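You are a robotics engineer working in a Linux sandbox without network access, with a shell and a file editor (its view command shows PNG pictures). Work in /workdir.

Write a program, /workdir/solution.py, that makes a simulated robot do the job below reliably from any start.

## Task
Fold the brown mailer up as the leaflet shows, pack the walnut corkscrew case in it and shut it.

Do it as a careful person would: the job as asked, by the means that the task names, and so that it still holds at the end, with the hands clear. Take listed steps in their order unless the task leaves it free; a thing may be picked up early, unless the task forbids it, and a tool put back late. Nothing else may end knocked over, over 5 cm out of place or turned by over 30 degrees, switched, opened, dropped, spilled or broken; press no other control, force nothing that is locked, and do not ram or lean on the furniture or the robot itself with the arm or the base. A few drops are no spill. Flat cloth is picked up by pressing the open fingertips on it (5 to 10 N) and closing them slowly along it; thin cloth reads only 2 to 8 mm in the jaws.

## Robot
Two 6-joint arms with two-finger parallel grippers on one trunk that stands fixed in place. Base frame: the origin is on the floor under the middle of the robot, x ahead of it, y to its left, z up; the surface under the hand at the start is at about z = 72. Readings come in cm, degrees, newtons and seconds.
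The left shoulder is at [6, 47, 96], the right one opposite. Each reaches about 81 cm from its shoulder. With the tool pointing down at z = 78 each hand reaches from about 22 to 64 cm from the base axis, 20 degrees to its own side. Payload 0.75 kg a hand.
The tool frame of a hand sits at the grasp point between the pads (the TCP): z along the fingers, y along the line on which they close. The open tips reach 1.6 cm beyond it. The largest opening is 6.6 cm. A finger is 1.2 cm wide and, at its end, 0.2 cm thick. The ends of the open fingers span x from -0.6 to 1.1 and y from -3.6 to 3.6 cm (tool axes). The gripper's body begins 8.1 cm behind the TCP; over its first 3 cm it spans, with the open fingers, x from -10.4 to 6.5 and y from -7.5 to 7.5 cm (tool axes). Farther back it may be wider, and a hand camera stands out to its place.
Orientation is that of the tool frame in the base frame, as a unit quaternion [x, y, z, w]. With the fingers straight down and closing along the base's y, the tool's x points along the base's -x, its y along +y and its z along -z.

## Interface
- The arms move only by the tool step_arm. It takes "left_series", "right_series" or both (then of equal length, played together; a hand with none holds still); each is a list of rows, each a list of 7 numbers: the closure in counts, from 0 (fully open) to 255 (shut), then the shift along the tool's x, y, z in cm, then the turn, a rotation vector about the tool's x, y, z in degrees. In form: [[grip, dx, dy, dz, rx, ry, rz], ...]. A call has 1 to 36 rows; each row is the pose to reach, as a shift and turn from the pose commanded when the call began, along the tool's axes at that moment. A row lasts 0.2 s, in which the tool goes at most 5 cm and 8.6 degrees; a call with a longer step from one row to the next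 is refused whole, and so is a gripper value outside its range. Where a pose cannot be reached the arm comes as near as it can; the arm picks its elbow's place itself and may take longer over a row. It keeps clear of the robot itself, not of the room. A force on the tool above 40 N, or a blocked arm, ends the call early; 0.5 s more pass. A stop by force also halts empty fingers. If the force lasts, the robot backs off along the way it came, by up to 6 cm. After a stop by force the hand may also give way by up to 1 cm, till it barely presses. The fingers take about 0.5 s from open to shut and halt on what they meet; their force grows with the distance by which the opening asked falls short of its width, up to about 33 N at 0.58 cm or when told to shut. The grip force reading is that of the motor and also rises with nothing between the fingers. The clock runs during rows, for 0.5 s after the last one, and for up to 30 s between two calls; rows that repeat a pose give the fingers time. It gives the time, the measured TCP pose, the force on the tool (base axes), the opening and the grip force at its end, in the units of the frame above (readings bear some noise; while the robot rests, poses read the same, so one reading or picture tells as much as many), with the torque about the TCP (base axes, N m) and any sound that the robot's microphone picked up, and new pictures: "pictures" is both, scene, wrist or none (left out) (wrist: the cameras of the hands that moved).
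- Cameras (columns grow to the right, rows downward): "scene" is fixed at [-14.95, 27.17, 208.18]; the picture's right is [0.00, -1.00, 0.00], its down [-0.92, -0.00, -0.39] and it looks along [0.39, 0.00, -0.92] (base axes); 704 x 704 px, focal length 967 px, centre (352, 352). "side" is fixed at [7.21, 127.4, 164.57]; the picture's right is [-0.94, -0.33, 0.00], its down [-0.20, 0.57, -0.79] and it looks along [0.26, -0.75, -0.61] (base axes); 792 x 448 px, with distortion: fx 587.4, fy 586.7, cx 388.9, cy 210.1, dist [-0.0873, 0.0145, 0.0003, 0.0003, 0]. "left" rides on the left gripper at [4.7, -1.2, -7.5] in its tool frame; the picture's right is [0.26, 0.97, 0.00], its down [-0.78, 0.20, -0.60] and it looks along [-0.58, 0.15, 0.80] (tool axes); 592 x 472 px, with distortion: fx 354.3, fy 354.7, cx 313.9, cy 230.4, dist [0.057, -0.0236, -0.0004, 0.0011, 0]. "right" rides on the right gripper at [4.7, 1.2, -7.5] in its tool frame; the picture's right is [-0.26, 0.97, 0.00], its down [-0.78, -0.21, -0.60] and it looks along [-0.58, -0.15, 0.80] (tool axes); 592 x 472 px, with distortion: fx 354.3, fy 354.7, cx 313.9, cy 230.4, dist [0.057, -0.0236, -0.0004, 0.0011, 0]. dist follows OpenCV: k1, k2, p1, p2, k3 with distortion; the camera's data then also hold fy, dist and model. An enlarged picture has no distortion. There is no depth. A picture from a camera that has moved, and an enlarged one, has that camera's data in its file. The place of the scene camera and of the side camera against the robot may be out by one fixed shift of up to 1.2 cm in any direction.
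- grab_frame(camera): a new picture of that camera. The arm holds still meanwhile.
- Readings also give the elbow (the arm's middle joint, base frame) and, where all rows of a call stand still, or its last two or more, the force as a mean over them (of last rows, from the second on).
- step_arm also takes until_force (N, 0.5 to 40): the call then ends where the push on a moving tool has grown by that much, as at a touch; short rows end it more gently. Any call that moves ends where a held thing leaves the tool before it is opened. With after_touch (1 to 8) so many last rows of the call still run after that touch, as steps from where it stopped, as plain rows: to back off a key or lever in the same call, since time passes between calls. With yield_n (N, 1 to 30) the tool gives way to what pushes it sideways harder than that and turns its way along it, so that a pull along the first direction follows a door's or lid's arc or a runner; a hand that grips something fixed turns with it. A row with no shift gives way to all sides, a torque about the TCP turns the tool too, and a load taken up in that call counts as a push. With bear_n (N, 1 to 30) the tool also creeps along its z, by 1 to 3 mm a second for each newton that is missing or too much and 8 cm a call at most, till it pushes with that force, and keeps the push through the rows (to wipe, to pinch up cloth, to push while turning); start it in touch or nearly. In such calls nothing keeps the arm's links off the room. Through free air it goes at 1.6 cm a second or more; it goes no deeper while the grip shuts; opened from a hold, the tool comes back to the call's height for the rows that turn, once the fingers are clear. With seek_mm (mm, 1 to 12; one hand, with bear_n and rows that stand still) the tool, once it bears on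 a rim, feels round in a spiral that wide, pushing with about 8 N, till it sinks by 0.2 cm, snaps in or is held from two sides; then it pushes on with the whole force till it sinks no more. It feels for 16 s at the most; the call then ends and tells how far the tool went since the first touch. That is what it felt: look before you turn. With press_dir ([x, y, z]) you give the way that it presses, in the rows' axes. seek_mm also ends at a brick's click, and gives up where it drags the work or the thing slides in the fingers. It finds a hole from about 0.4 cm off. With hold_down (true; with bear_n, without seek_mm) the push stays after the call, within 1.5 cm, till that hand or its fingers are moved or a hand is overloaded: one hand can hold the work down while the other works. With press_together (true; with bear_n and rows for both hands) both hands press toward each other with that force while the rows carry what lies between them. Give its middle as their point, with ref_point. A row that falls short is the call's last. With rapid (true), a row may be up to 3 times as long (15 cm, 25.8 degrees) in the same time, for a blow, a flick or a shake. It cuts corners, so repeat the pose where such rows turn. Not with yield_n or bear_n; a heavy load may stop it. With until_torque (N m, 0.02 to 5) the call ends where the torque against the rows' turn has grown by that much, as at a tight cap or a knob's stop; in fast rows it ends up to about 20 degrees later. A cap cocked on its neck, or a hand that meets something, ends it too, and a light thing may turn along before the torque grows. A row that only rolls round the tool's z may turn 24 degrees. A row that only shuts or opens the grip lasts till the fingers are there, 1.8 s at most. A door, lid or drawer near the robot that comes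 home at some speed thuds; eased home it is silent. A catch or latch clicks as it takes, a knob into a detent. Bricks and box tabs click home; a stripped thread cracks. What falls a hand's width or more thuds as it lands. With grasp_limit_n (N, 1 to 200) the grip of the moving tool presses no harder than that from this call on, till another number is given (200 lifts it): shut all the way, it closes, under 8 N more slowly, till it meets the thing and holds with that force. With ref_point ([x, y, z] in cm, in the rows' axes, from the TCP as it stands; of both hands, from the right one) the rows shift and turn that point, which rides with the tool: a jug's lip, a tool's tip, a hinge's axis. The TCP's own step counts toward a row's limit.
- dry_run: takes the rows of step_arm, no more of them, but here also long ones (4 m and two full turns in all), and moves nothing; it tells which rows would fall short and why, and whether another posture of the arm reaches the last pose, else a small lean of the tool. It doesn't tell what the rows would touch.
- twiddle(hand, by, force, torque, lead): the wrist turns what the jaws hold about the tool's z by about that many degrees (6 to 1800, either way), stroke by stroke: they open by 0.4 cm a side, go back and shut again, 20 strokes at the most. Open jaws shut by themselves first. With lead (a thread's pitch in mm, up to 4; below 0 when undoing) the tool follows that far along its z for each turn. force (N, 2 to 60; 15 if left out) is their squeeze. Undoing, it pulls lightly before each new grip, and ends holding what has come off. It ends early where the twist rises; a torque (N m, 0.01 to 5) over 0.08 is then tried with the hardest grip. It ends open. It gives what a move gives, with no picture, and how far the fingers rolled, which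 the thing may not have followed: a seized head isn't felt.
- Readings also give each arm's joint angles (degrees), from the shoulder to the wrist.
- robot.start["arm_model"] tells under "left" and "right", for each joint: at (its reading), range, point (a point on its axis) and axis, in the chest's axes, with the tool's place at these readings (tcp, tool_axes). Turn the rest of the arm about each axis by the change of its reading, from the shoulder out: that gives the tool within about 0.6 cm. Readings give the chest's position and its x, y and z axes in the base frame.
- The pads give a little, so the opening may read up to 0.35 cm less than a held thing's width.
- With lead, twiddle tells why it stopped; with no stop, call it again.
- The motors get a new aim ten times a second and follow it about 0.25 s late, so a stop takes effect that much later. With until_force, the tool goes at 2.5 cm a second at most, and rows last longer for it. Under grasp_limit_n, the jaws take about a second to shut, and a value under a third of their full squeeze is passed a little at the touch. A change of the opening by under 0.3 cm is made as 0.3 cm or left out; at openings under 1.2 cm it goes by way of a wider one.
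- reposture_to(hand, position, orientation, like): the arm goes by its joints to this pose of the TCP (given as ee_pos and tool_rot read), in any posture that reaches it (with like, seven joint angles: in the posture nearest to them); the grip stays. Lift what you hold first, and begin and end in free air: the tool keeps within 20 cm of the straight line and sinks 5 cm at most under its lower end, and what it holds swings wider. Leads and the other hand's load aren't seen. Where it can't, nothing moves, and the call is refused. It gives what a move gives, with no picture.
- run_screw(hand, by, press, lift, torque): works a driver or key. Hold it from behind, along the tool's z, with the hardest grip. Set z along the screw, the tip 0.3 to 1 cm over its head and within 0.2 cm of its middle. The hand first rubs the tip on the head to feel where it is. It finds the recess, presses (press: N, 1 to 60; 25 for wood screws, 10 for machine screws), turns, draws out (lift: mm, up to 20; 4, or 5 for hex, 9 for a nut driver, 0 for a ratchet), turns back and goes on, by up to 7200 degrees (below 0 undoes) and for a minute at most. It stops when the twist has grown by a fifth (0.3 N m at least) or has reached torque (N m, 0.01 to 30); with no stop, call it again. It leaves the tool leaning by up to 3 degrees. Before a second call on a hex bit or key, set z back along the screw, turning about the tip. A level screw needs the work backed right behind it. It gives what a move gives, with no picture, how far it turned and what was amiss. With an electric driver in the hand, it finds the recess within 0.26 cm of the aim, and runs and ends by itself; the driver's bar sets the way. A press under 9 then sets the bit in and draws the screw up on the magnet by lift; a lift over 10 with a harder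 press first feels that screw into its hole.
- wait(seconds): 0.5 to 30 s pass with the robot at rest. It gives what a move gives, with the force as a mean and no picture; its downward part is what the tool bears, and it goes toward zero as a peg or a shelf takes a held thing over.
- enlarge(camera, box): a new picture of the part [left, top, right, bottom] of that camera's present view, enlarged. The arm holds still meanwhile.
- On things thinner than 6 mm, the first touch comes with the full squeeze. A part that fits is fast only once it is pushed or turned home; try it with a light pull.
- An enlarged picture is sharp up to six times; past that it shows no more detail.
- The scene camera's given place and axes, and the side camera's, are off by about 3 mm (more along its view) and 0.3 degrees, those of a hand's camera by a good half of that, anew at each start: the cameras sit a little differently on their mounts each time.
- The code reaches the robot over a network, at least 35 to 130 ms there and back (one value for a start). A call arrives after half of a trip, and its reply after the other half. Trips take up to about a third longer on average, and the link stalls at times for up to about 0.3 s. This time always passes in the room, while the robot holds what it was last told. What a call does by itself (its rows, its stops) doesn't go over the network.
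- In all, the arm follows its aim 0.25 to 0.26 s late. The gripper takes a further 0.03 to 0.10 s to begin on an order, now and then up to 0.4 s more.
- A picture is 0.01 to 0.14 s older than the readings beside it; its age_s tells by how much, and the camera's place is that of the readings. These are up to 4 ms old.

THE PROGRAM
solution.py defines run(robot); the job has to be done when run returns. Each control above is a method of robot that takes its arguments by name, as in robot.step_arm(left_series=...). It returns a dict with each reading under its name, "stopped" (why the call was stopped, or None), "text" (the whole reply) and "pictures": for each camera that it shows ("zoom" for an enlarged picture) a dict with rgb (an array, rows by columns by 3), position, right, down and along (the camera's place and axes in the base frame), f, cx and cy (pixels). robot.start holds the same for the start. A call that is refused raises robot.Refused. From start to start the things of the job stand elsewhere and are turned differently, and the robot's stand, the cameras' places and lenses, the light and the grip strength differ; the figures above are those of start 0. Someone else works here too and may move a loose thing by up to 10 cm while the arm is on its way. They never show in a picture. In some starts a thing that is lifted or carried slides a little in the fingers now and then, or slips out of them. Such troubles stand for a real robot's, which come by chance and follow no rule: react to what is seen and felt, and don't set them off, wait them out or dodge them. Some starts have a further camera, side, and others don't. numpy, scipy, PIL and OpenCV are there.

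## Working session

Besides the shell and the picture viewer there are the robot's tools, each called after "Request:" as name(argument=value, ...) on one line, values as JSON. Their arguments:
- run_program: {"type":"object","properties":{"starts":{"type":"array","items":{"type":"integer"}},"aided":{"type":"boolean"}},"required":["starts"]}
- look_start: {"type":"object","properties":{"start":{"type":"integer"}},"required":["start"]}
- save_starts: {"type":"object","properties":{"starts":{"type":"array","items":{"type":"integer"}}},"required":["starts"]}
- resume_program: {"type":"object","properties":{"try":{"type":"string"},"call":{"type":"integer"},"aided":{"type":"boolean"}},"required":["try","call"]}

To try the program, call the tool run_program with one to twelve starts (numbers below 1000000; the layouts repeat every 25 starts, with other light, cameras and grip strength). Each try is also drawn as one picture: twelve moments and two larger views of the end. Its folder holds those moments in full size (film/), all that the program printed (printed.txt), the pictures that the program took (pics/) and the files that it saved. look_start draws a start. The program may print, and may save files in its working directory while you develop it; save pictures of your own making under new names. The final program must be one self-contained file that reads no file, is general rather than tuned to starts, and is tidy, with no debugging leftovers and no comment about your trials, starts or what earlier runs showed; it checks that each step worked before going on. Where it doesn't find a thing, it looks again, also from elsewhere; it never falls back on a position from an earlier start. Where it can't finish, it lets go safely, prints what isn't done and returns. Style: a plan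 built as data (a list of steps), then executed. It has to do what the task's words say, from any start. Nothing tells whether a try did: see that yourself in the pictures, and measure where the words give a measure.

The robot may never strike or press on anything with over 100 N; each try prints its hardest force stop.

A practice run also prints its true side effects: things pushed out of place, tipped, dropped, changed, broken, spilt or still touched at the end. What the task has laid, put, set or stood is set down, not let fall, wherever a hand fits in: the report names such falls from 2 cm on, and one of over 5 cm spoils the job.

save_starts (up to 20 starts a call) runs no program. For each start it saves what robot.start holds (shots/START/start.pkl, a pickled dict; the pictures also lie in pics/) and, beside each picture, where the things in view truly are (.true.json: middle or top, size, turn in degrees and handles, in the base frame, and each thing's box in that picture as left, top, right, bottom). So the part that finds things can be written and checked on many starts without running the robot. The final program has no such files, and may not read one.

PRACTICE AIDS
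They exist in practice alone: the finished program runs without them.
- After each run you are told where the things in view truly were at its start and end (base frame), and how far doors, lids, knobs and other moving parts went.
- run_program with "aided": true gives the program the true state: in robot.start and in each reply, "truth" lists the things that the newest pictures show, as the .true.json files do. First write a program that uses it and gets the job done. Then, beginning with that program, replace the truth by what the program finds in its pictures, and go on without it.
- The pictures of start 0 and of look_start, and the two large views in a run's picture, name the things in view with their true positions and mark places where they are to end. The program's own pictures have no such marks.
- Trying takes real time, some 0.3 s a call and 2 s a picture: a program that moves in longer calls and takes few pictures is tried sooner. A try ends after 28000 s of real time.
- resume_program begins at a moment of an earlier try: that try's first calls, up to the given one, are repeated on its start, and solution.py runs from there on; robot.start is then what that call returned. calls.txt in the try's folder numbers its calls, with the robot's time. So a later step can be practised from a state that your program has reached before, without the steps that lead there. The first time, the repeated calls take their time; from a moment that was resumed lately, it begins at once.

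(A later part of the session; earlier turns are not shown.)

```bash
cd /workdir && cat src/c_model.py src/c_room.py src/d_see.py src/e_eyes.py
```

```text
# ---------------------------------------------------------------- the mailer
# Its frame: X to the right, Y towards the lid, z up from the table, the origin under the middle of the base.

CARD = 0.3      # thickness of the board
WALL = 4.8      # height of the walls over their creases
MIRROR_X, MIRROR_Y = np.diag([-1.0, 1, 1, 1]), np.diag([1.0, -1, 1, 1])


def both_halves(half):
    return half + [(-x, y) for x, y in half[::-1]]


def list_panels():
    """Each panel: its parent, a point and the direction of its crease, and its outline when flat."""
    ear = [(8.48, 5.48), (12.9, 5.48), (13.28, 5.87), (13.28, 8.2), (10.75, 9.65), (8.48, 9.78)]
    panels = {
        "base": (None, (0, 0), (1, 0), both_halves([(8.84, -5.15), (8.84, 5.15)])),
        "front": ("base", (0, -5.15), (-1, 0),
                  both_halves([(0.3, -8.9), (0.9, -9.35), (1.07, -9.95), (8.6, -9.95), (8.6, -5.15)])),
        "back": ("base", (0, 5.15), (1, 0), both_halves([(8.6, 5.15), (8.6, 9.95)])),
        "lid": ("back", (0, 9.95), (1, 0), both_halves([(7.8, 9.95), (7.8, 19.9)])),
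        "tuck": ("lid", (0, 19.9), (1, 0),
                 both_halves([(7.27, 19.9), (7.27, 22.1), (7.1, 22.95), (6.68, 23.56), (6.05, 24), (5.2, 24.15)]))}
    for hand, s in SIDE.items():
        for name, parent, x, outline in (
                ("front ear", "front", 8.48, [(x, -y) for x, y in ear[::-1]]),
                ("back ear", "back", 8.48, ear),
                ("outer", "base", 8.84, [(8.84, -5.33), (13.64, -5.33), (13.64, 5.33), (8.84, 5.33)]),
                ("top", hand + " outer", 13.64, [(13.64, -4.92), (14.31, -4.9), (14.31, 4.9), (13.64, 4.92)]),
                ("inner", hand + " top", 14.31, [(14.31, -4.9), (18.97, -4.62), (18.97, 4.62), (14.31, 4.9)]),
                ("wing", "lid", 7.7, [(7.7, 10.2), (8.4, 10.35), (9.2, 10.8), (10, 11.7), (10.8, 13), (11.63, 14.45),
                                      (11.63, 17.9), (7.7, 19.33)])):
            panels[f"{hand} {name}"] = (parent, (s * x, 0), (0, -s), [(s * x, y) for x, y in outline[::s]])
    return panels


PANELS = list_panels()


def panel_poses(angles):
    """For each panel, the motion that takes it from the flat blank to its place at these fold angles."""
    poses = {None: np.eye(4)}
    for name, (parent, point, axis, _) in PANELS.items():
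        R, p = rot(np.r_[axis, 0] * angles.get(name, 0.0)), np.r_[point, CARD / 2]
        poses[name] = poses[parent] @ pose(p - R @ p, R)
    return poses


def on_panel(name, angles, x, y, z=0.0):
    """Where a point of the flat blank lies at these fold angles."""
    return apply(panel_poses(angles)[name], (x, y, z))


# ---------------------------------------------------------------- ways through free air

def block(low, high, step=1.3):
    """Points on the faces of a box."""
    grid = np.stack(np.meshgrid(*[np.linspace(a, b, max(2, int((b - a) / step) + 2)) for a, b in zip(low, high)]), -1)
    grid = grid.reshape(-1, 3)
    return grid[((grid == low) | (grid == high)).any(1)]


def sheet(outline, step=0.7):
    """Points all over a panel."""
    corners = np.float32(outline)
    grid = np.stack(np.meshgrid(*[np.arange(a, b, step) for a, b in zip(corners.min(0), corners.max(0))]), -1).reshape(-1, 2)
    inner = [p for p in grid if cv2.pointPolygonTest(corners, tuple(map(float, p)), False) > 0]
    rim = [a + (b - a) * s for a, b in zip(corners, np.roll(corners, -1, 0))
           for s in np.arange(0, 1, step / np.linalg.norm(b - a))]
    return np.c_[np.array(inner + rim), np.full(len(inner + rim), CARD / 2)]


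SHEETS = {name: sheet(panel[3]) for name, panel in PANELS.items()}
GRIPPER = np.vstack([block((-3, -7.5, -11), (3.5, 7.5, -8.1)), block((-4, -4, -24), (4, 4, -11), 2.5),
                     block((-11.5, -2.8, -14), (-3, 2.8, -8.5), 1.8), block((3, -3, -10), (6.5, 3, -6.5), 1.8)])
FINGER = np.array([(0.25 + x * min(0.55 + 0.26 * d, 2.5), y * min(0.2 + 0.36 * d, 2.8), 1.6 - d)
                   for d in np.arange(0, 9.7, 0.8) for x in (-1, 0, 1) for y in (0, 1)])


CASE_POINTS = block((-6.25, -2.4, 0), (6.25, 2.4, 2.8), 1.0)


def hand_points(gap):
    finger = FINGER + (0, gap / 2, 0)
    return np.vstack([GRIPPER, finger, finger * (1, -1, 1)])


def card_points(angles):
    poses = panel_poses(angles)
    return np.vstack([apply(poses[name], points) for name, points in SHEETS.items()])


def find_route(arm, goal, gap, obstacles, room=2.0):
    """Joint readings of the corners of a short way to a goal that keeps the hand clear of obstacles, table and trunk."""
    shape, tree = np.vstack([hand_points(gap), arm.load]), cKDTree(obstacles)

    def clearance(q):
        P = apply(arm.true_at(q), shape)
        trunk = np.hypot(np.maximum(P[:, 0] - 16.5, 0), np.maximum(P[:, 2] - 89.5, 0))
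        return min(tree.query(P, distance_upper_bound=room)[0].min(), P[:, 2].min() - TABLE, trunk.min(), room)

    def length(a, b):
        far, turn = apart(places[a], places[b])
        return far + 0.3 * max(turn, 0.7 * np.abs(nodes[a] - nodes[b]).max())

    def margin(a, b):
        if (a, b) not in margins:
            steps = np.linspace(0, 1, int(length(a, b) / 1.3) + 3)[1:-1 if b == 1 else None]
            margins[a, b] = 0.0
            for s in steps:
                wanted = min(room, (ends[0] + 0.15 * s * length(a, b)) if a == 0 else room,
                             (ends[1] + 0.15 * (1 - s) * length(a, b)) if b == 1 else room)
                margins[a, b] = min(margins[a, b], clearance(nodes[a] + s * (nodes[b] - nodes[a])) - wanted)
        return margins[a, b]

    nodes, margins = [arm.goal, goal], {}
    ends, places = [clearance(q) - 0.1 for q in nodes], [arm.true_at(q) for q in nodes]
    if margin(0, 1) == 0:
        return [goal]
    groups = [[], [], []]
    for group, T in zip(groups, (places[0], arm.true_at((arm.goal + goal) / 2), places[1])):
        for shift in [(x, -arm.side * y, z) for x in (0, -5, 5) for y in (0, 6, 14) for z in (0, 5, 11, 18)]:
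            q = arm.solve(pose(shift) @ T)
            if q is not None and q[4] > 10 and clearance(q) == room:
                group.append(len(nodes))
                nodes.append(q)
                places.append(pose(shift) @ T)
    routes = [(0, k, 1) for k in range(2, len(nodes))] + [(0, a, b, 1) for a in groups[0] for b in groups[2]] + [(0, 1)]
    routes.sort(key=lambda r: sum(length(a, b) + 2 for a, b in zip(r, r[1:])))
    best, least = (0, 1), margin(0, 1)
    for route in routes:
        legs = sorted(zip(route, route[1:]), key=lambda leg: (leg not in margins, min(leg)))
        if all(margin(*leg) > least for leg in legs):
            best, least = route, min(margin(*leg) for leg in legs)
        if least == 0 or len(margins) > 250:
            break
    return [nodes[k] for k in best[1:]]


# ---------------------------------------------------------------- pictures

class View:
    """A picture with its camera."""

    def __init__(self, picture):
        self.rgb = np.asarray(picture["rgb"])
        self.f = np.array([picture["f"], picture.get("fy", picture["f"])])
        self.centre = np.array([picture["cx"], picture["cy"]]) - 0.5
        self.dist = picture.get("dist")
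        axes = np.stack([picture["right"], picture["down"], picture["along"]], 1)
        self.pose = pose(picture["position"], Rotation.from_matrix(axes).as_matrix())
        self.size = np.array(self.rgb.shape[1::-1])
        image = cv2.GaussianBlur(self.rgb.astype(np.float32), (0, 0), 0.8)
        self.light = image.mean(2)
        self.warm = np.log((image[..., 0] + 6) / (image[..., 1] + 6))
        self.green = -self.warm / 2 + np.log((image[..., 1] + 6) / (image[..., 2] + 6)) / 2

    def project(self, points, camera=None):
        c = apply(inv(self.pose if camera is None else camera), points)
        depth = np.maximum(c[..., 2], 0.3 * np.linalg.norm(c, axis=-1))
        x, y = c[..., 0] / depth, c[..., 1] / depth
        if self.dist is not None:
            k1, k2, p1, p2, k3 = self.dist
            r = np.minimum(x * x + y * y, 2.0)
            g = 1 + r * (k1 + r * (k2 + r * k3))
            x, y = x * g + 2 * p1 * x * y + p2 * (r + 2 * x * x), y * g + p1 * (r + 2 * y * y) + 2 * p2 * x * y
        return np.stack([x, y], -1) * self.f + self.centre

    def inside(self, uv, margin=3):
        return np.all((uv > margin) & (uv < self.size - margin), -1)

    @staticmethod
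    def at(image, uv):
        return map_coordinates(image, [uv[..., 1], uv[..., 0]], order=1, mode="nearest")


HALF_OUTLINE = [
    (0, -8.88), (0.55, -9.0), (0.9, -9.35), (1.07, -9.95), (8.6, -9.95), (8.6, -9.78), (10.75, -9.65), (13.28, -8.2),
    (13.28, -5.87), (12.9, -5.48), (13.72, -5.33), (13.72, -4.93), (14.3, -4.9), (18.97, -4.62), (18.97, -1),
    (19.25, -0.8), (19.25, 0.8), (18.97, 1), (18.97, 4.62), (14.3, 4.9), (13.72, 4.93), (13.72, 5.33), (12.9, 5.48),
    (13.28, 5.87), (13.28, 8.2), (10.75, 9.65), (8.6, 9.78), (8.6, 9.95), (7.8, 10), (7.8, 10.2), (8.4, 10.35),
    (9.2, 10.8), (10, 11.7), (10.8, 13), (11.63, 14.45), (11.63, 17.9), (7.8, 19.3), (7.8, 20), (7.27, 20),
    (7.27, 22.1), (7.1, 22.95), (6.68, 23.56), (6.05, 24), (5.2, 24.15), (0, 24.15)]
OUTLINE = np.array(HALF_OUTLINE + [(-x, y) for x, y in HALF_OUTLINE[-2:0:-1]])
SLOTS = [np.array([(x - 0.235, -1.08), (x - 0.235, 1.08), (x + 0.235, 1.08), (x + 0.235, -1.08)]) for x in (-8.2, 8.2)]


def edge_points(polygons, height, step=0.3):
    """Points along the longer edges of polygons, with their outward normals."""
    points, normals = [], []
    for corners in polygons:
        for a, b in zip(corners, np.roll(corners, -1, 0)):
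            length = np.linalg.norm(b - a)
            n = int(length / step) if length > 0.7 else 0
            for k in range(n):
                points.append([*(a + (b - a) * (k + 0.5) / n), height])
                normals.append([(b - a)[1] / length, (a - b)[0] / length, 0])
    return np.array(points), np.array(normals)


BLANK_EDGE = edge_points([OUTLINE] + SLOTS, CARD)


def plan_view(view, height, scale):
    """Pixels of a grid of table places, with the grid's first corner."""
    corner = np.array([5.0, -45.0])
    x, y = np.meshgrid(np.arange(0, 80, 1 / scale), np.arange(0, 105, 1 / scale))
    uv = view.project(np.stack([x + corner[0], y + corner[1], np.full_like(x, height)], -1))
    return uv, corner


def table_tone(warm, light):
    """The commonest tone among the greenest parts: that of the table."""
    tones = warm[light > 0.6 * np.median(light)]
    tones = tones[tones < np.percentile(tones, 10) + 0.08]
    return np.median(tones)


def find_table_edge(view):
    """The y at which the table ends on the right."""
    x, y = np.meshgrid(np.arange(30, 70, 0.5), np.arange(10, -40, -0.25))
    uv = view.project(np.stack([x, y, np.full_like(x, TABLE)], -1))
    warm, green = view.at(view.warm, uv), view.at(view.green, uv)
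    alike = np.abs(warm - table_tone(warm[:80], view.at(view.light, uv[:80]))) < 0.06
    table = alike & (green > np.median(green[:80][alike[:80]]) - 0.05) & view.inside(uv)
    return y[np.argmax(np.cumsum(table.mean(1) - 0.15)), 0]


def search_blank(view):
    """Rough pose of the flat blank, and how well its outline matches."""
    scale = 2
    uv, corner = plan_view(view, TABLE + CARD, scale)
    seen = view.inside(uv)
    warm, light = view.at(view.warm, uv), view.at(view.light, uv)
    tone = warm - table_tone(warm[seen], light[seen])
    score = ((tone > 0.27) & (tone < 0.65)).astype(np.float32) - (tone < 0.07) * (light > 0.7 * np.median(light[seen]))
    score = cv2.copyMakeBorder((score * seen).astype(np.float32), 60, 60, 60, 60, cv2.BORDER_CONSTANT)
    best = (-1, None)
    for yaw in range(0, 360, 3):
        inner = np.zeros((121, 121), np.uint8)
        cv2.fillPoly(inner, [np.int32((OUTLINE @ rot_z(yaw)[:2, :2].T * scale + 60) * 16)], 1, shift=4)
        ring = cv2.dilate(inner, np.ones((9, 9), np.uint8)) - inner
        shape = (inner / inner.sum() - ring / ring.sum()).astype(np.float32) / 2
        _, top, _, where = cv2.minMaxLoc(cv2.matchTemplate(score, shape, cv2.TM_CCORR))
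        if top > best[0]:
            best = (top, flat(*(corner + np.array(where) / scale), yaw))
    return best[1], best[0]


def find_edges(view, camera, points, normals, reach):
    """Where the board truly ends near each model point: the points used, their pixels and the edges' normals."""
    uv = view.project(points, camera)
    along = view.project(points + 0.02 * np.cross([0, 0, 1], normals), camera) - uv
    across = along[:, ::-1] * [1, -1] / (np.linalg.norm(along, axis=1)[:, None] + 1e-9)
    across *= np.sign(((view.project(points + 0.02 * normals, camera) - uv) * across).sum(1))[:, None]
    rays = points - camera[:3, 3]
    use = np.flatnonzero(view.inside(uv) & (rays @ camera[:3, 2] > 0.6 * np.linalg.norm(rays, axis=1)))
    if len(use) < 10:
        return use[:0], uv[:0], across[:0]
    steps = np.arange(-reach - 5, reach + 5.1, 0.5)
    line = uv[use, None] + steps[None, :, None] * across[use, None]
    warm, light = view.at(view.warm, line), view.at(view.light, line)
    red = np.maximum(warm - np.percentile(warm, 5) - 0.15, 0) * light
    fall = red[:, 8:-12] - red[:, 12:-8]
    fall = fall * (warm[:, :-20] - warm[:, 20:] > 0.2) * (light[:, 20:] > 0.45 * light[:, :-20])
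    k = np.clip(fall.argmax(1), 1, fall.shape[1] - 2)
    a, b, c = (fall[np.arange(len(k)), k + i] for i in (-1, 0, 1))
    offset = steps[10:-10][k] + 0.6 + 0.25 * np.clip((a - c) / np.minimum(a - 2 * b + c, -1e-6), -1, 1)
    good = b > 0.06 * np.median(light[:, :-20])
    return use[good], (uv[use] + offset[:, None] * across[use])[good], across[use][good]


def fit_outline(view, camera_of, spread, reaches):
    """Fit the parameters of a camera pose in the blank's frame to the blank's outline."""
    points, normals = BLANK_EDGE
    x, found = np.zeros(len(spread)), None
    for reach in reaches:
        use, uv, across = found = find_edges(view, camera_of(x), points, normals, reach)
        if len(use) < 25:
            return None

        def misfit(x):
            return np.r_[((view.project(points[use], camera_of(x)) - uv) * across).sum(1), x / spread]

        fit = least_squares(misfit, x, loss="cauchy", f_scale=max(0.7, reach / 5))
        x, close = fit.x, np.abs(fit.fun[:len(use)]) < 1.2
    return x, (points[found[0][close]], found[1][close], found[2][close])


# ---------------------------------------------------------------- looking and calibrating

class Eyes:
    """Finds things with the scene camera and calibrates the arms against the flat blank."""

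    def __init__(self, rig):
        self.rig, self.robot = rig, rig.robot
        self.scene = View(rig.robot.start["pictures"]["scene"])
        self.camera = self.scene.pose       # the scene camera's pose, corrected once the blank is measured
        self.sights = {h: [] for h in HANDS}

    def grab(self):
        view = View(self.robot.grab_frame(camera="scene")["pictures"]["scene"])
        view.pose = self.camera
        return view

    def zoom(self, points):
        """An enlarged picture of the part of the scene that holds these points."""
        uv = self.scene.project(points, self.camera)
        middle, half = (uv.max(0) + uv.min(0)) / 2, (uv.max(0) - uv.min(0)).max() / 2 + 8
        half = min(max(half, self.scene.size.min() / 12), self.scene.size.min() / 2)
        middle = np.clip(middle, half, self.scene.size - half)
        box = [int(v) for v in (*(middle - half), *(middle + half))]
        view = View(self.robot.enlarge(camera="scene", box=box)["pictures"]["zoom"])
        view.pose = self.camera
        return view

    def find_blank(self, first=False):
        """Pose of the flat blank."""
        self.last_full = self.grab()
        rough, match = search_blank(self.last_full)
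        if match < 0.5:
            raise Failed("the flat mailer is not in sight")
        view = self.zoom(apply(rough, np.c_[OUTLINE, np.zeros(len(OUTLINE))]))

        def placed(x):
            return rough @ pose((x[0], x[1], 0), rot_z(x[2]))

        def camera(x):
            return pose(x[3] * view.pose[:3, 2]) @ view.pose if first else view.pose

        fit = fit_outline(view, lambda x: inv(placed(x)) @ camera(x), np.array([2, 2, 5, 1.0]), (20, 8, 4, 2))
        if fit is None:
            raise Failed("the mailer's outline is not clear")
        self.camera = camera(fit[0])
        return placed(fit[0])

    def forget(self, hand):
        self.sights[hand] = []

    def sees_case(self, case):
        return True

    def sight(self, hand, blank):
        """Take a picture of the blank from the hand and add it to the arm's calibration."""
        arm = self.rig.arms[hand]
        view = View(self.robot.grab_frame(camera=hand)["pictures"][hand])
        mount = inv(arm.read) @ view.pose
        guess = inv(blank) @ arm.true() @ mount @ nudge(arm.mount)
        if len(self.sights[hand]) < 2:
            guess = self.line_up(view, guess)
        fit = fit_outline(view, lambda x: guess @ nudge(x), np.array([1, 1, 1, 3, 3, 3.0]), (30, 15, 7, 3, 2))
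        if fit is None or len(fit[1][0]) < 60:
            return False
        points, uv, across = fit[1]
        self.sights[hand].append((view, arm.q, arm.read, mount, apply(blank, points), uv, across))
        self.calibrate(hand)
        return True

    @staticmethod
    def line_up(view, camera):
        """Turn a badly known camera till the blank's outline lies between board and table."""
        points, normals = BLANK_EDGE[0][:-14:3], BLANK_EDGE[1][:-14:3]
        tone = view.warm - table_tone(view.warm[::4, ::4], view.light[::4, ::4])
        score = ((tone > 0.25) * 1.0 - (tone < 0.1)) * (view.light > 0.45 * np.percentile(view.light, 80))

        def match(C):
            inner, outer = view.project(points - 0.6 * normals, C), view.project(points + 0.6 * normals, C)
            seen = view.inside(inner) & view.inside(outer)
            return (view.at(score, inner[seen]) - view.at(score, outer[seen])).sum()

        steps = np.arange(-9, 9.1, 1.5)
        return max((camera @ pose(R=rot([a, b, c])) for a in steps for b in steps for c in (-5, -2.5, 0, 2.5, 5)), key=match)

    def calibrate(self, hand):
        arm = self.rig.arms[hand]
        spread = np.array([1, 1, 1, 3, 3, 3, 1, 1, 0.6, 0.15, 0.15, 0.15, 0.2, 0.2, 0.2])

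        def misfit(x):
            arm.offset, arm.shift, arm.mount = x[:6], x[6:9], x[9:15]
            out = [x[:15] / spread, x[15:] / np.tile([0.04, 0.04, 0.04, 0.12, 0.12, 0.12], len(self.sights[hand]))]
            for own, (view, q, read, mount, points, uv, across) in zip(x[15:].reshape(-1, 6), self.sights[hand]):
                camera = arm.true_at(q, read) @ mount @ nudge(arm.mount) @ nudge(own)
                out.append(((view.project(points, camera) - uv) * across).sum(1) / 1.5)
            return np.concatenate(out)

        start = np.r_[arm.offset, arm.shift, arm.mount, np.zeros(6 * len(self.sights[hand]))]
        fit = least_squares(misfit, start, max_nfev=8)
        misfit(fit.x)
        self.residual = fit.x[15:].reshape(-1, 6)


def survey_poses(arm, blank):
    """Poses from which the hand's camera sees the blank, with the wrist turned various ways."""
    middle = apply(blank, [0, 4, 0])
    ray = middle - arm.shoulder
    heading = degrees(atan2(ray[1], ray[0]))
    poses = []
    for back, height, lean, roll in ((12, 21, 0, 0), (8, 16, 10, 55), (7, 12, 25, 0), (8, 16, 10, -55), (6, 19, -12, 0)):
        R = aim(heading, lean, roll)
        for nearer in range(0, 24, 3):
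            T = pose(middle + back * unit(R[:, 0] * [1, 1, 0]) - nearer * unit(ray * [1, 1, 0]) + [0, 0, height], R)
            T[0, 3] = max(T[0, 3], 25)
            if arm.solve(pose(2 * unit(ray)) @ T) is not None:
                poses.append(T)
                break
    return poses


def parked(hand):
    return pose((29, -SIDE[hand] * 33, TABLE + 32), aim(SIDE[hand] * 31, 0))
```

```bash
cd /workdir && sed -n 1,400p src/f_job.py
```

```text
# ---------------------------------------------------------------- folding
# Poses are written for the right hand in the mailer's frame; the left hand takes their mirror images.

LEFT, RIGHT, BOTH = ("left",), ("right",), HANDS
DEEPEST = 152   # degrees to which a crease can be folded
SET = 87        # degrees at which it rests after it has been held there


def tips(point, R, y=0.0, x=0.25):
    """Tool pose that puts a spot of the fingers' ends at a point."""
    return pose(np.asarray(point, float) - R @ [x, y, 1.6], R)


def back_off(T, by):
    return T @ pose((0, 0, -by))


def raised(T, by):
    return pose((0, 0, by)) @ T


def turn_about(T, point, vec):
    R = rot(vec)
    return pose(np.asarray(point) - R @ point, R) @ T


def side_folds(outer, roll):
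    """Angles of a side flap's three creases; the one nearer the base takes most of the roll."""
    top = np.interp(roll, [0, 24, 100, 130, 180], [0, 13, 88, 100, 90])
    return {"right outer": outer, "right top": top, "right inner": roll - top}


def other(hand):
    return HANDS[hand == "left"]


CASE_GRASPS = [tips((0, 0, 0.7 + 0.01 * lean), aim(0, lean)) for lean in range(6, 37, 5)]


class Job:
    slow = False
    def __init__(self, robot):
        self.rig = Rig(robot)
        self.eyes = Eyes(self.rig)
        self.box = self.case = None     # poses of the mailer and the case
        self.angles = {name: 0.0 for name in PANELS}
        self.edge = None                # y of the table's right edge
        self.holder = None
        self.surveyed = {}              # where the blank lay when each arm was calibrated
        self.felt = set()               # the hands that have felt the table's height

    def world(self, hand, T):
        return self.box @ (T if hand == "right" else MIRROR_X @ T @ MIRROR_Y)

    def here(self, hand):
        T = inv(self.box) @ self.rig.arms[hand].true()
        return T if hand == "right" else MIRROR_X @ T @ MIRROR_Y

    def go(self, hands, way, speed=12.0, gaps=None, force=None, **options):
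        """Move through poses; force: what the fingertips are to push with, one for all poses or one for each."""
        way = way if isinstance(way, list) else [way]
        forces = np.broadcast_to(0.0 if force is None else force, (len(way), 3))
        ways = {h: [self.rig.arms[h].loaded(self.world(h, T), self.box[:3, :3] @ (F * [SIDE[h], 1, 1]))
                    for T, F in zip(way, forces)] for h in hands}
        self.aimed = way[-1]
        return self.rig.move(ways, speed, gaps, **options)

    def obstacles(self, hand):
        """Points of what a hand has to keep clear of."""
        rest = self.rig.arms[other(hand)]
        things = [apply(self.box, card_points(self.angles)), apply(rest.true(), hand_points(rest.gap))]
        if not len(self.rig.arms[hand].load):
            things.append(apply(self.case, CASE_POINTS))
        return np.vstack(things)

    def travel(self, hand, T, gap=None):
        """Go through free air to a pose in the base frame."""
        arm = self.rig.arms[hand]
        corners = find_route(arm, arm.reach(T), max(arm.opening, gap or 0), self.obstacles(hand))
        return self.rig.play({hand: self.rig.swing_path(hand, corners)}, gap, free=True)

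    def swing(self, hands, T, gap=None):
        for hand in hands:
            self.travel(hand, self.world(hand, T), gap)

    def park(self):
        """Take the hands out of the camera's way, but for one that holds the mailer."""
        for hand, arm in self.rig.arms.items():
            if not arm.braced and apart(arm.true(), parked(hand))[0] > 3:
                self.travel(hand, parked(hand))

    def lift_off(self, hands, by=6):
        here = {h: raised(self.rig.arms[h].true(), 0.8) for h in hands}
        self.rig.move({h: [T, back_off(T, by)] for h, T in here.items()}, 10, free=True)

    def dwell(self, seconds):
        self.rig.take(self.rig.robot.wait(seconds=seconds))

    def survey(self, hand):
        """Calibrate an arm by what its camera sees of the flat blank."""
        blank = self.box
        self.eyes.forget(hand)
        for T in survey_poses(self.rig.arms[hand], blank):
            self.rig.swing({hand: T})
            self.eyes.sight(hand, blank)
        if len(self.eyes.sights[hand]) >= 3:
            self.surveyed[hand] = blank
        self.park()
        self.look()
        if np.any(np.array(apart(blank, self.box)) > (0.3, 1)):
            self.surveyed.pop(hand, None)

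    def feel(self, hand):
        """Correct the arm's height by touching the blank."""
        self.hold(hand, tips((2, 0, CARD), aim(180, 25, 180), x=-0.3), force=12)
        self.rig.arms[hand].shift[2] -= np.clip(apply(self.here(hand), (-0.3, 0, 1.6))[2] - CARD + 0.05, -0.5, 0.5)
        self.felt.add(hand)
        self.let_go()

    def drag(self, goal):
        """Slide the flat blank to a pose under the open fingertips of one hand."""
        far, turn = apart(self.box, goal)
        poses = [blend(self.box, goal, s) for s in np.linspace(0, 1, 3 + 2 * int(max(far, turn / 4) / 4))]
        heading = -yaw_of(poses[len(poses) // 2])

        def strain(option):
            hand, T = option
            spots = np.array([apply(B, T[:3, 3]) for B in poses])
            reach = np.linalg.norm((spots - self.rig.arms[hand].shoulder)[:, :2], axis=1).max()
            return max(reach - 50, 0) + max(31 - spots[:, 0].min(), 0) + 0.1 * np.linalg.norm(T[:2, 3])

        spots = [(x, y) for x in (-4, 0, 4) for y in (0, 3, 7, 14)] + [(-12, 0), (12, 0)]
        hand, T = min(((h, tips((*p, CARD), aim(heading, 0))) for h in HANDS for p in spots), key=strain)
        arm, press = self.rig.arms[hand], np.array([0, 0, -9.0])
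        self.travel(hand, raised(self.box @ T, 6), OPEN)
        self.rig.move({hand: raised(self.box @ T, 0.7)}, 9, free=True)
        self.rig.move({hand: [arm.loaded(B @ T, press) for B in poses[:1] + poses]}, 6)
        behind = pose(((goal @ T)[:3, 3] - arm.true()[:3, 3]) * [1, 1, 0])
        self.rig.move({hand: behind @ arm.loaded(goal @ T, press)}, 3)
        self.note("dragged", (hand,))
        self.rig.move({hand: [raised(arm.true(), z) for z in (-0.2, 1, 6)]}, 7)
        self.box = goal

    def hold(self, hand, T, gap=OPEN, force=14):
        """Hold the mailer down with the fingertips."""
        self.let_go()
        self.swing((hand,), back_off(T, 9), gap)
        self.go((hand,), back_off(T, 0.7), 9, free=True)
        self.go((hand,), [T, T], 3, force=[(0, 0, -3), (0, 0, -force)])
        self.holder = (hand, self.world(hand, T), force)
        self.rig.arms[hand].braced = True
        self.note("held", (hand,))

    def let_go(self):
        """End the hold on the mailer, if there is one."""
        if self.holder:
            (hand, T, _), self.holder = self.holder, None
            self.rig.arms[hand].braced = False
            if self.rig.arms[hand].opening > 1:
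                self.lift_off((hand,), 9)
            else:
                gap = 2.5 if T[2, 3] < TABLE + 10 else 4
                self.rig.move({hand: [T, T, T, raised(T, 6)]}, 9, [0, gap, gap, gap], free=True)

    def stroke(self, hand, way, speed=6.0):
        """Work through stations of pose, opening and push, while the holding hand takes the reaction."""
        if self.slow and len(way) > self.slow:
            for k in range(0, len(way), self.slow):
                self.stroke(hand, way[k:k + self.slow], speed)
                self.note(f"k{k}", (hand,))
            return
        pushes = [self.box[:3, :3] @ (np.array(F) * [SIDE[hand], 1, 1]) for _, _, F in way]
        ways = {hand: [self.rig.arms[hand].loaded(self.world(hand, T), F) for (T, _, _), F in zip(way, pushes)]}
        gaps = {hand: [gap for _, gap, _ in way]}
        self.aimed = way[-1][0]
        if self.holder:
            helper, T, force = self.holder
            ways[helper] = [self.rig.arms[helper].loaded(T, F * [-0.8, -0.8, 0] - [0, 0, force]) for F in pushes]
        self.rig.move(ways, speed, gaps)

    def catch(self, hand, station, above=7):
        """Set a fingertip on the table by a flap's edge, press it against the edge and begin to lift, slowly."""
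        T, gap, push = station
        outside = pose(-1.0 * unit(push)) @ T
        self.swing((hand,), raised(outside, above), gap)
        self.go((hand,), raised(outside, 0.5), 9, free=True)
        way = [(outside, gap, (0, 0, -6))] + [(T, gap, s * push - [0, 0, down]) for s, down in ((0.5, 6), (1, 6), (1, 6), (1, 4), (1, 2), (1, 0))]
        self.stroke(hand, way + [(raised(T, z), gap, push) for z in (0.1, 0.25)], 2.5)

    def loosen(self, hand, crease, outward, span, tilt, roll=90, low=2.5):
        """Pinch a flat panel between its crease and its far edge and tilt the hand, so that the panel stays a little raised."""
        hands, press = (hand,), (0, 0, -10)
        wide, along = min(span + 1.4, OPEN), rot_z(outward)[:, 0]

        def pinned(angle, gap, inside=0.0):
            return tips(np.r_[crease, CARD] - inside * along, aim(outward + 180, -angle, roll), np.sign(roll) * (gap / 2 + 0.2))

        T = pinned(-low, wide, (wide - span) / 2 + 0.05)
        self.swing(hands, raised(T, 7), wide)
        self.go(hands, raised(T, 0.5), 9, free=True)
        self.go(hands, T, 3, force=(0, 0, -5))
        self.go(hands, [pinned(-low, span - 0.35)] * 5, 3, 0, force=press, grasp_limit_n=20)
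        self.note("pinched", hands)
        gap = self.rig.arms[hand].gap
        self.go(hands, [pinned(a, gap) for a in np.linspace(-low, tilt, 7)[1:]], 6, force=press)
        self.note("tilted", hands)
        self.dwell(5)
        self.note("dwelt", hands)
        self.go(hands, pinned(0.7 * tilt, gap), 6, force=(0, 0, -5))
        self.note("eased", hands)
        self.go(hands, [raised(pinned(0.6 * tilt, gap), 0.5)] + [raised(pinned(0.55 * tilt, gap + 1, 0.3), 0.6)] * 2, 3, [0, gap + 1, gap + 1], grasp_limit_n=200)
        self.note("opened", hands)
        self.go(hands, [raised(pinned(0.4 * tilt, gap + 1, 0.3), 2), raised(pinned(5, gap + 1), 7)], 9, free=True)
        self.angles["front"] = 25
        self.note("off", hands)

    def raise_front(self, hand):
        def station(a, load=1.0):
            R = rot_y(16) @ aim(90, np.interp(a, [80, 130], [5.5, 12]), 90)
            gap = np.interp(a, [50, 100], [OPEN, 3])
            if a < 82:
                point = on_panel("front", {"front": a}, 6, -9.95) - (0, 0, 1.1)
            else:
                point = on_panel("front", {"front": a}, 6, -8.85)
            push = np.interp(a, [25, 50, 62, 90, 130, 150], [1, 4, 6.5, 6, 4.5, 3]) * np.array([-0.25, 1, 0])
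            return tips(point, R, -gap / 2, 0.0), gap, load * (push + [0, 0, np.interp(a, [80, 130, 150], [0, -4.5, -6])])

        self.hold(other(hand), tips((1.2, 4.5, CARD), aim(180, 28, 180), x=-0.3))
        T = pose((0, -1.2, 0)) @ station(25)[0]
        self.swing((hand,), raised(T, 6), OPEN)
        self.go((hand,), T, 9, free=True)
        self.stroke(hand, [station(a) for a in np.linspace(25, DEEPEST, 18)], 4)
        self.note("over", (hand,))
        self.dwell(10)
        self.note("dwelt", (hand,))
        self.stroke(hand, [station(a, s) for a, s in ((140, 0.3), (122, 0.2), (105, 0.1), (88, 0), (72, 0))], 8)
        self.angles["front"] = SET
        self.lift_off((hand,), 9)
        self.note("off", (hand,))
        self.let_go()

    def lift_lid(self, hand, to=76):
        """Lift a wing's rear edge on one corner of a fingertip, roll the other corner in under it and carry it up."""
        def station(a, tilt, turn, load=1.0):
            edge = on_panel("lid", {"back": a, "lid": min(0.8 * a, 11) * load}, 9.0, 18.86)
            R = rot(tilt * np.array([0.34, 0.94, 0])) @ aim(np.interp(a, [25, to], [-110, -97]) + turn, 5.5 + 0.2 * tilt, 90)
            push = np.interp(a, [10, 16, 30, to], [6.5, 5, 4, 2.3]) * np.array([-0.4, -0.92, 0])
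            return tips(edge - (0, 0, np.interp(a, [35, to], [0, 1.5])), R, -OPEN / 2, -0.3), OPEN, load * push

        self.hold(other(hand), tips((2.5, 0.3, CARD), aim(105, 16, 180), x=-0.3))
        self.catch(hand, station(0, 0, 14))
        self.stroke(hand, [station(a, 0, 14) for a in (1.5, 2.5, 4, 6)], 2.5)
        self.note("lifted", (hand,))
        self.stroke(hand, [station(7, 14, 14), station(8, 30, 14), station(8, 30, -6)], 2.5)
        self.note("rolled", (hand,))
        self.stroke(hand, [station(a, 30, -6) for a in (10, 12, 15, 18, 22, 26, 30)], 3)
        self.note("past", (hand,))
        self.stroke(hand, [station(a, np.interp(a, [30, 60], [30, 12]), -4) for a in np.linspace(30, to, 8)[1:]], 6)
        self.note("up", (hand,))
        self.dwell(3)
        self.stroke(hand, [station(a, 12, 0, 0) for a in (to - 15, to - 30, to - 45, to - 54)], 10)
        self.angles["back"] = 38
        self.lift_off((hand,), 7)
        self.note("off", (hand,))
        self.let_go()

    def raise_back(self, hand):
        """Push the lid over from behind, sliding towards its crease so that the back wall takes the bend."""
        def station(a, load=1.0):
            R = rot((-np.interp(a, [38, 90, 130], [14, 20, 24]), 0, 0)) @ aim(180, np.interp(a, [38, 100], [45, 25]))
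            folds = {"back": a, "lid": load * np.interp(a, [38, 65, 115, 140], [0, 10, 10, 5])}
            x, y = np.interp(a, [80, 130], [3, 0.5]), np.interp(a, [114, 140], [22, 10.8])
            point = on_panel("lid", folds, 4.8, 24.15) - (1.8, 0, 2) if a < 80 else on_panel("lid", folds, x, y)
            push = np.interp(a, [38, 60, 130, 145], [0, 26, 26, 36]) / (y - 5.15)
            return tips(point, R, -0.2), 0, load * push * np.array([0, -sin(radians(a)), cos(radians(a))])

        self.hold(other(hand), tips((15.8, 0, CARD), aim(180, 25, 180), x=-0.3))
        T = pose((0, 1.3, 0)) @ station(self.angles["back"], 0)[0]
        self.swing((hand,), back_off(T, 8), 0)
        self.go((hand,), T, 10, free=True)
        self.stroke(hand, [station(a) for a in np.linspace(self.angles["back"], 110, 9)], 10)
        self.note("upright", (hand,))
        self.stroke(hand, [station(a) for a in np.linspace(116, DEEPEST, 8)], 7)
        self.note("over", (hand,))
        self.dwell(7)
        self.stroke(hand, [station(a, 0) for a in (140, 130, 120, 110, 95, 81)], 12)
        self.angles["back"] = SET
        self.lift_off((hand,), 6)
        self.note("off", (hand,))
        self.let_go()

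    def grip(self, hand, T, above, gap, force):
        """Take a standing panel by its faces and hold the mailer down by it."""
        if self.holder and self.holder[0] == hand and np.all(np.array(apart(self.holder[1], self.world(hand, T))) < (2.5, 12)):
            return
        self.let_go()
        self.park()
        self.swing((hand,), above, gap)
        self.go((hand,), T, 9, free=True)
        self.rig.rest((hand,), 4, 0)
        self.go((hand,), [T, T], 3, force=[(0, 0, -3), (0, 0, -force)])
        self.holder = (hand, self.world(hand, T), force)
        self.rig.arms[hand].braced = True
        self.note("gripped", (hand,))

    def grip_front(self, hand):
        T = tips((4.0, -5.15, 2.7), aim(180, 42))
        if self.angles[hand + " outer"] > 60:
            T = tips((4.3, -5.15, 2.7), aim(180, 29, 180))
        self.grip(hand, T, raised(T, 5), 3, 10)

    def fold_ear(self, hand, wall):
        name = f"right {wall} ear"

        def station(b, load=1.0):
            folds = {wall: np.interp(b, [0, 20, 100, 140], [self.angles[wall], 90, 90, 90 if wall == "front" else 81]), name: b}
            push = 2.0 * load * panel_poses(folds)[name][:3, 2] - (0, 0, np.interp(b, [60, 120], [0, 0.5]))
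            if wall == "back":
                R = aim(np.interp(b, [0, 80, 155], [192, 168, 154]), 53, 90)
                return tips(on_panel(name, folds, 12.0, 7.3), R, 0, np.interp(b, [0, 60, 120], [1.0, 0.6, -0.3])), 0, push
            point = on_panel(name, folds, 12.0, -7.3)
            gap = float(np.clip(point[1] + 7.2, 1.5, 5.5))
            return tips(point, aim(180, 36), -gap / 2 - np.interp(b, [0, 40, 110], [0.6, 0.2, 0]), np.interp(b, [20, 60], [0.25, -0.2])), gap, push

        self.grip_front(other(hand))
        T, gap, push = station(-18)
        T = pose(-0.8 * unit(push)) @ T
        self.swing((hand,), back_off(T, 7), gap)
        self.go((hand,), T, 9, free=True)
        self.stroke(hand, [station(b) for b in np.linspace(-12, 155, 15)], 5)
        self.note("over", (hand,))
        self.dwell(7)
        T, gap, _ = station(80)
        self.stroke(hand, [station(b, 0) for b in (140, 120, 100, 80)] + [(back_off(raised(T, 1), 7), gap, (0, 0, 0))], 9)
        self.angles[f"{hand} {wall} ear"] = SET
        self.note("off", (hand,))

    def lift_side(self, hand):
        """Tilt the mailer by its front wall, put the fingers under the side flap's edge and carry it up."""
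        def station(a, t, load=1.0):
            R = aim(np.interp(a, [40, 90], [180, 168]), 42)
            folds, slope = side_folds(a, t), a + t
            point = on_panel("right inner", folds, 18.97, -2.2) + 2.2 * (rot_y(14.6) @ R[:, 2]) * np.array([1, 0, 1])
            if slope > 63:
                point = on_panel("right inner", folds, 16.8, -2.2)
            push = load * 2.0 * np.array([-sin(radians(slope)), 0, cos(radians(slope))])
            return tips(point, R, 0, -0.3), 2.0, push

        self.grip_front(other(hand))
        helper, held, force = self.holder
        s, far = SIDE[hand], 9.0 if self.angles[other(hand) + " outer"] > 60 else 19.0
        tilt = degrees(3.6 / (19 + far))
        tilted = self.box @ turn_about(inv(self.box) @ held, (-s * far, 0, 0), (0, -s * tilt, 0))
        T, gap, _ = station(12, 8)
        self.swing((hand,), pose((4, 0, 6)) @ T, gap)
        self.rig.arms[helper].braced = False
        self.rig.move({helper: [held, tilted]}, 3)
        self.note("tilted", (helper,))
        self.go((hand,), [pose((3, 0, 0)) @ T, T], 8, free=True)
        self.note("under", (hand,))
        self.stroke(hand, [station(13, 10), station(15, 12)], 2)
        self.rig.arms[helper].braced = True
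        self.note("down", (hand,))
        self.stroke(hand, [station(a, np.interp(a, [15, 40], [12, 14])) for a in (22, 30, 40, 50, 60, 70, 80, 88)], 6)
        self.note("up", (hand,))
        self.stroke(hand, [station(90, t) for t in (30, 50, 70)], 6)
        self.note("over", (hand,))
        self.dwell(4)
        self.stroke(hand, [station(a, t, 0) for a, t in ((80, 55), (65, 45), (50, 35), (38, 28))], 9)
        self.angles.update({hand + " outer": 48, hand + " top": 35})
        self.lift_off((hand,), 4)
        self.note("off", (hand,))

    def roll_side(self, hand):
        """Push the inner wall over the ears and down with one finger while the other backs the outer wall, then clamp."""
        def station(a, t, load=1.0):
            folds, slope = side_folds(a, t), a + t
            point = on_panel("right inner", folds, np.interp(t, [110, 150], [17.4, 18.0]), -1.5)
            gap = max(np.interp(t, [90, 115], [9.7, 9.05]) - point[0], 2.0 if t < 100 else 0)
            push = load * np.interp(t, [40, 80, 110], [1.5, 3, 4]) * panel_poses(folds)["right inner"][:3, 2]
            R = rot((12, 0, 0)) @ aim(180, np.interp(slope, [110, 180], [12, 2]), -90)
            return tips(point, R, -gap / 2 - np.interp(slope, [150, 210], [0.2, 0])), gap, push * [t < 105, 0, 1]

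        self.grip_front(other(hand))
        clicks = self.rig.clicks
        T, gap, _ = station(38, 28)
        T = pose((0.8, 0, 0)) @ T
        self.swing((hand,), raised(T, 5), gap)
        self.go((hand,), T, 9, free=True)
        self.stroke(hand, [station(*w) for w in ((50, 38), (62, 48), (74, 58), (84, 70), (89, 82), (90, 94))], 6)
        self.stroke(hand, [station(90, t) for t in (106, 118, 130, 140, 150, 158)], 4)
        self.note("t160", (hand,))

        def clamp(lean, gap, z=1.1):
            return tips((9.0, -1.5, z), rot((12, 0, 0)) @ aim(180, lean, -90), gap / 2), 0, (0, 0, 0)

        self.stroke(hand, [clamp(-3, 2.0)] * 3, 3)
        self.note("clamp", (hand,))
        for out, back in ((8, -6), (12, -8), (14, -10), (14, -10)):
            for lean in (out, back):
```

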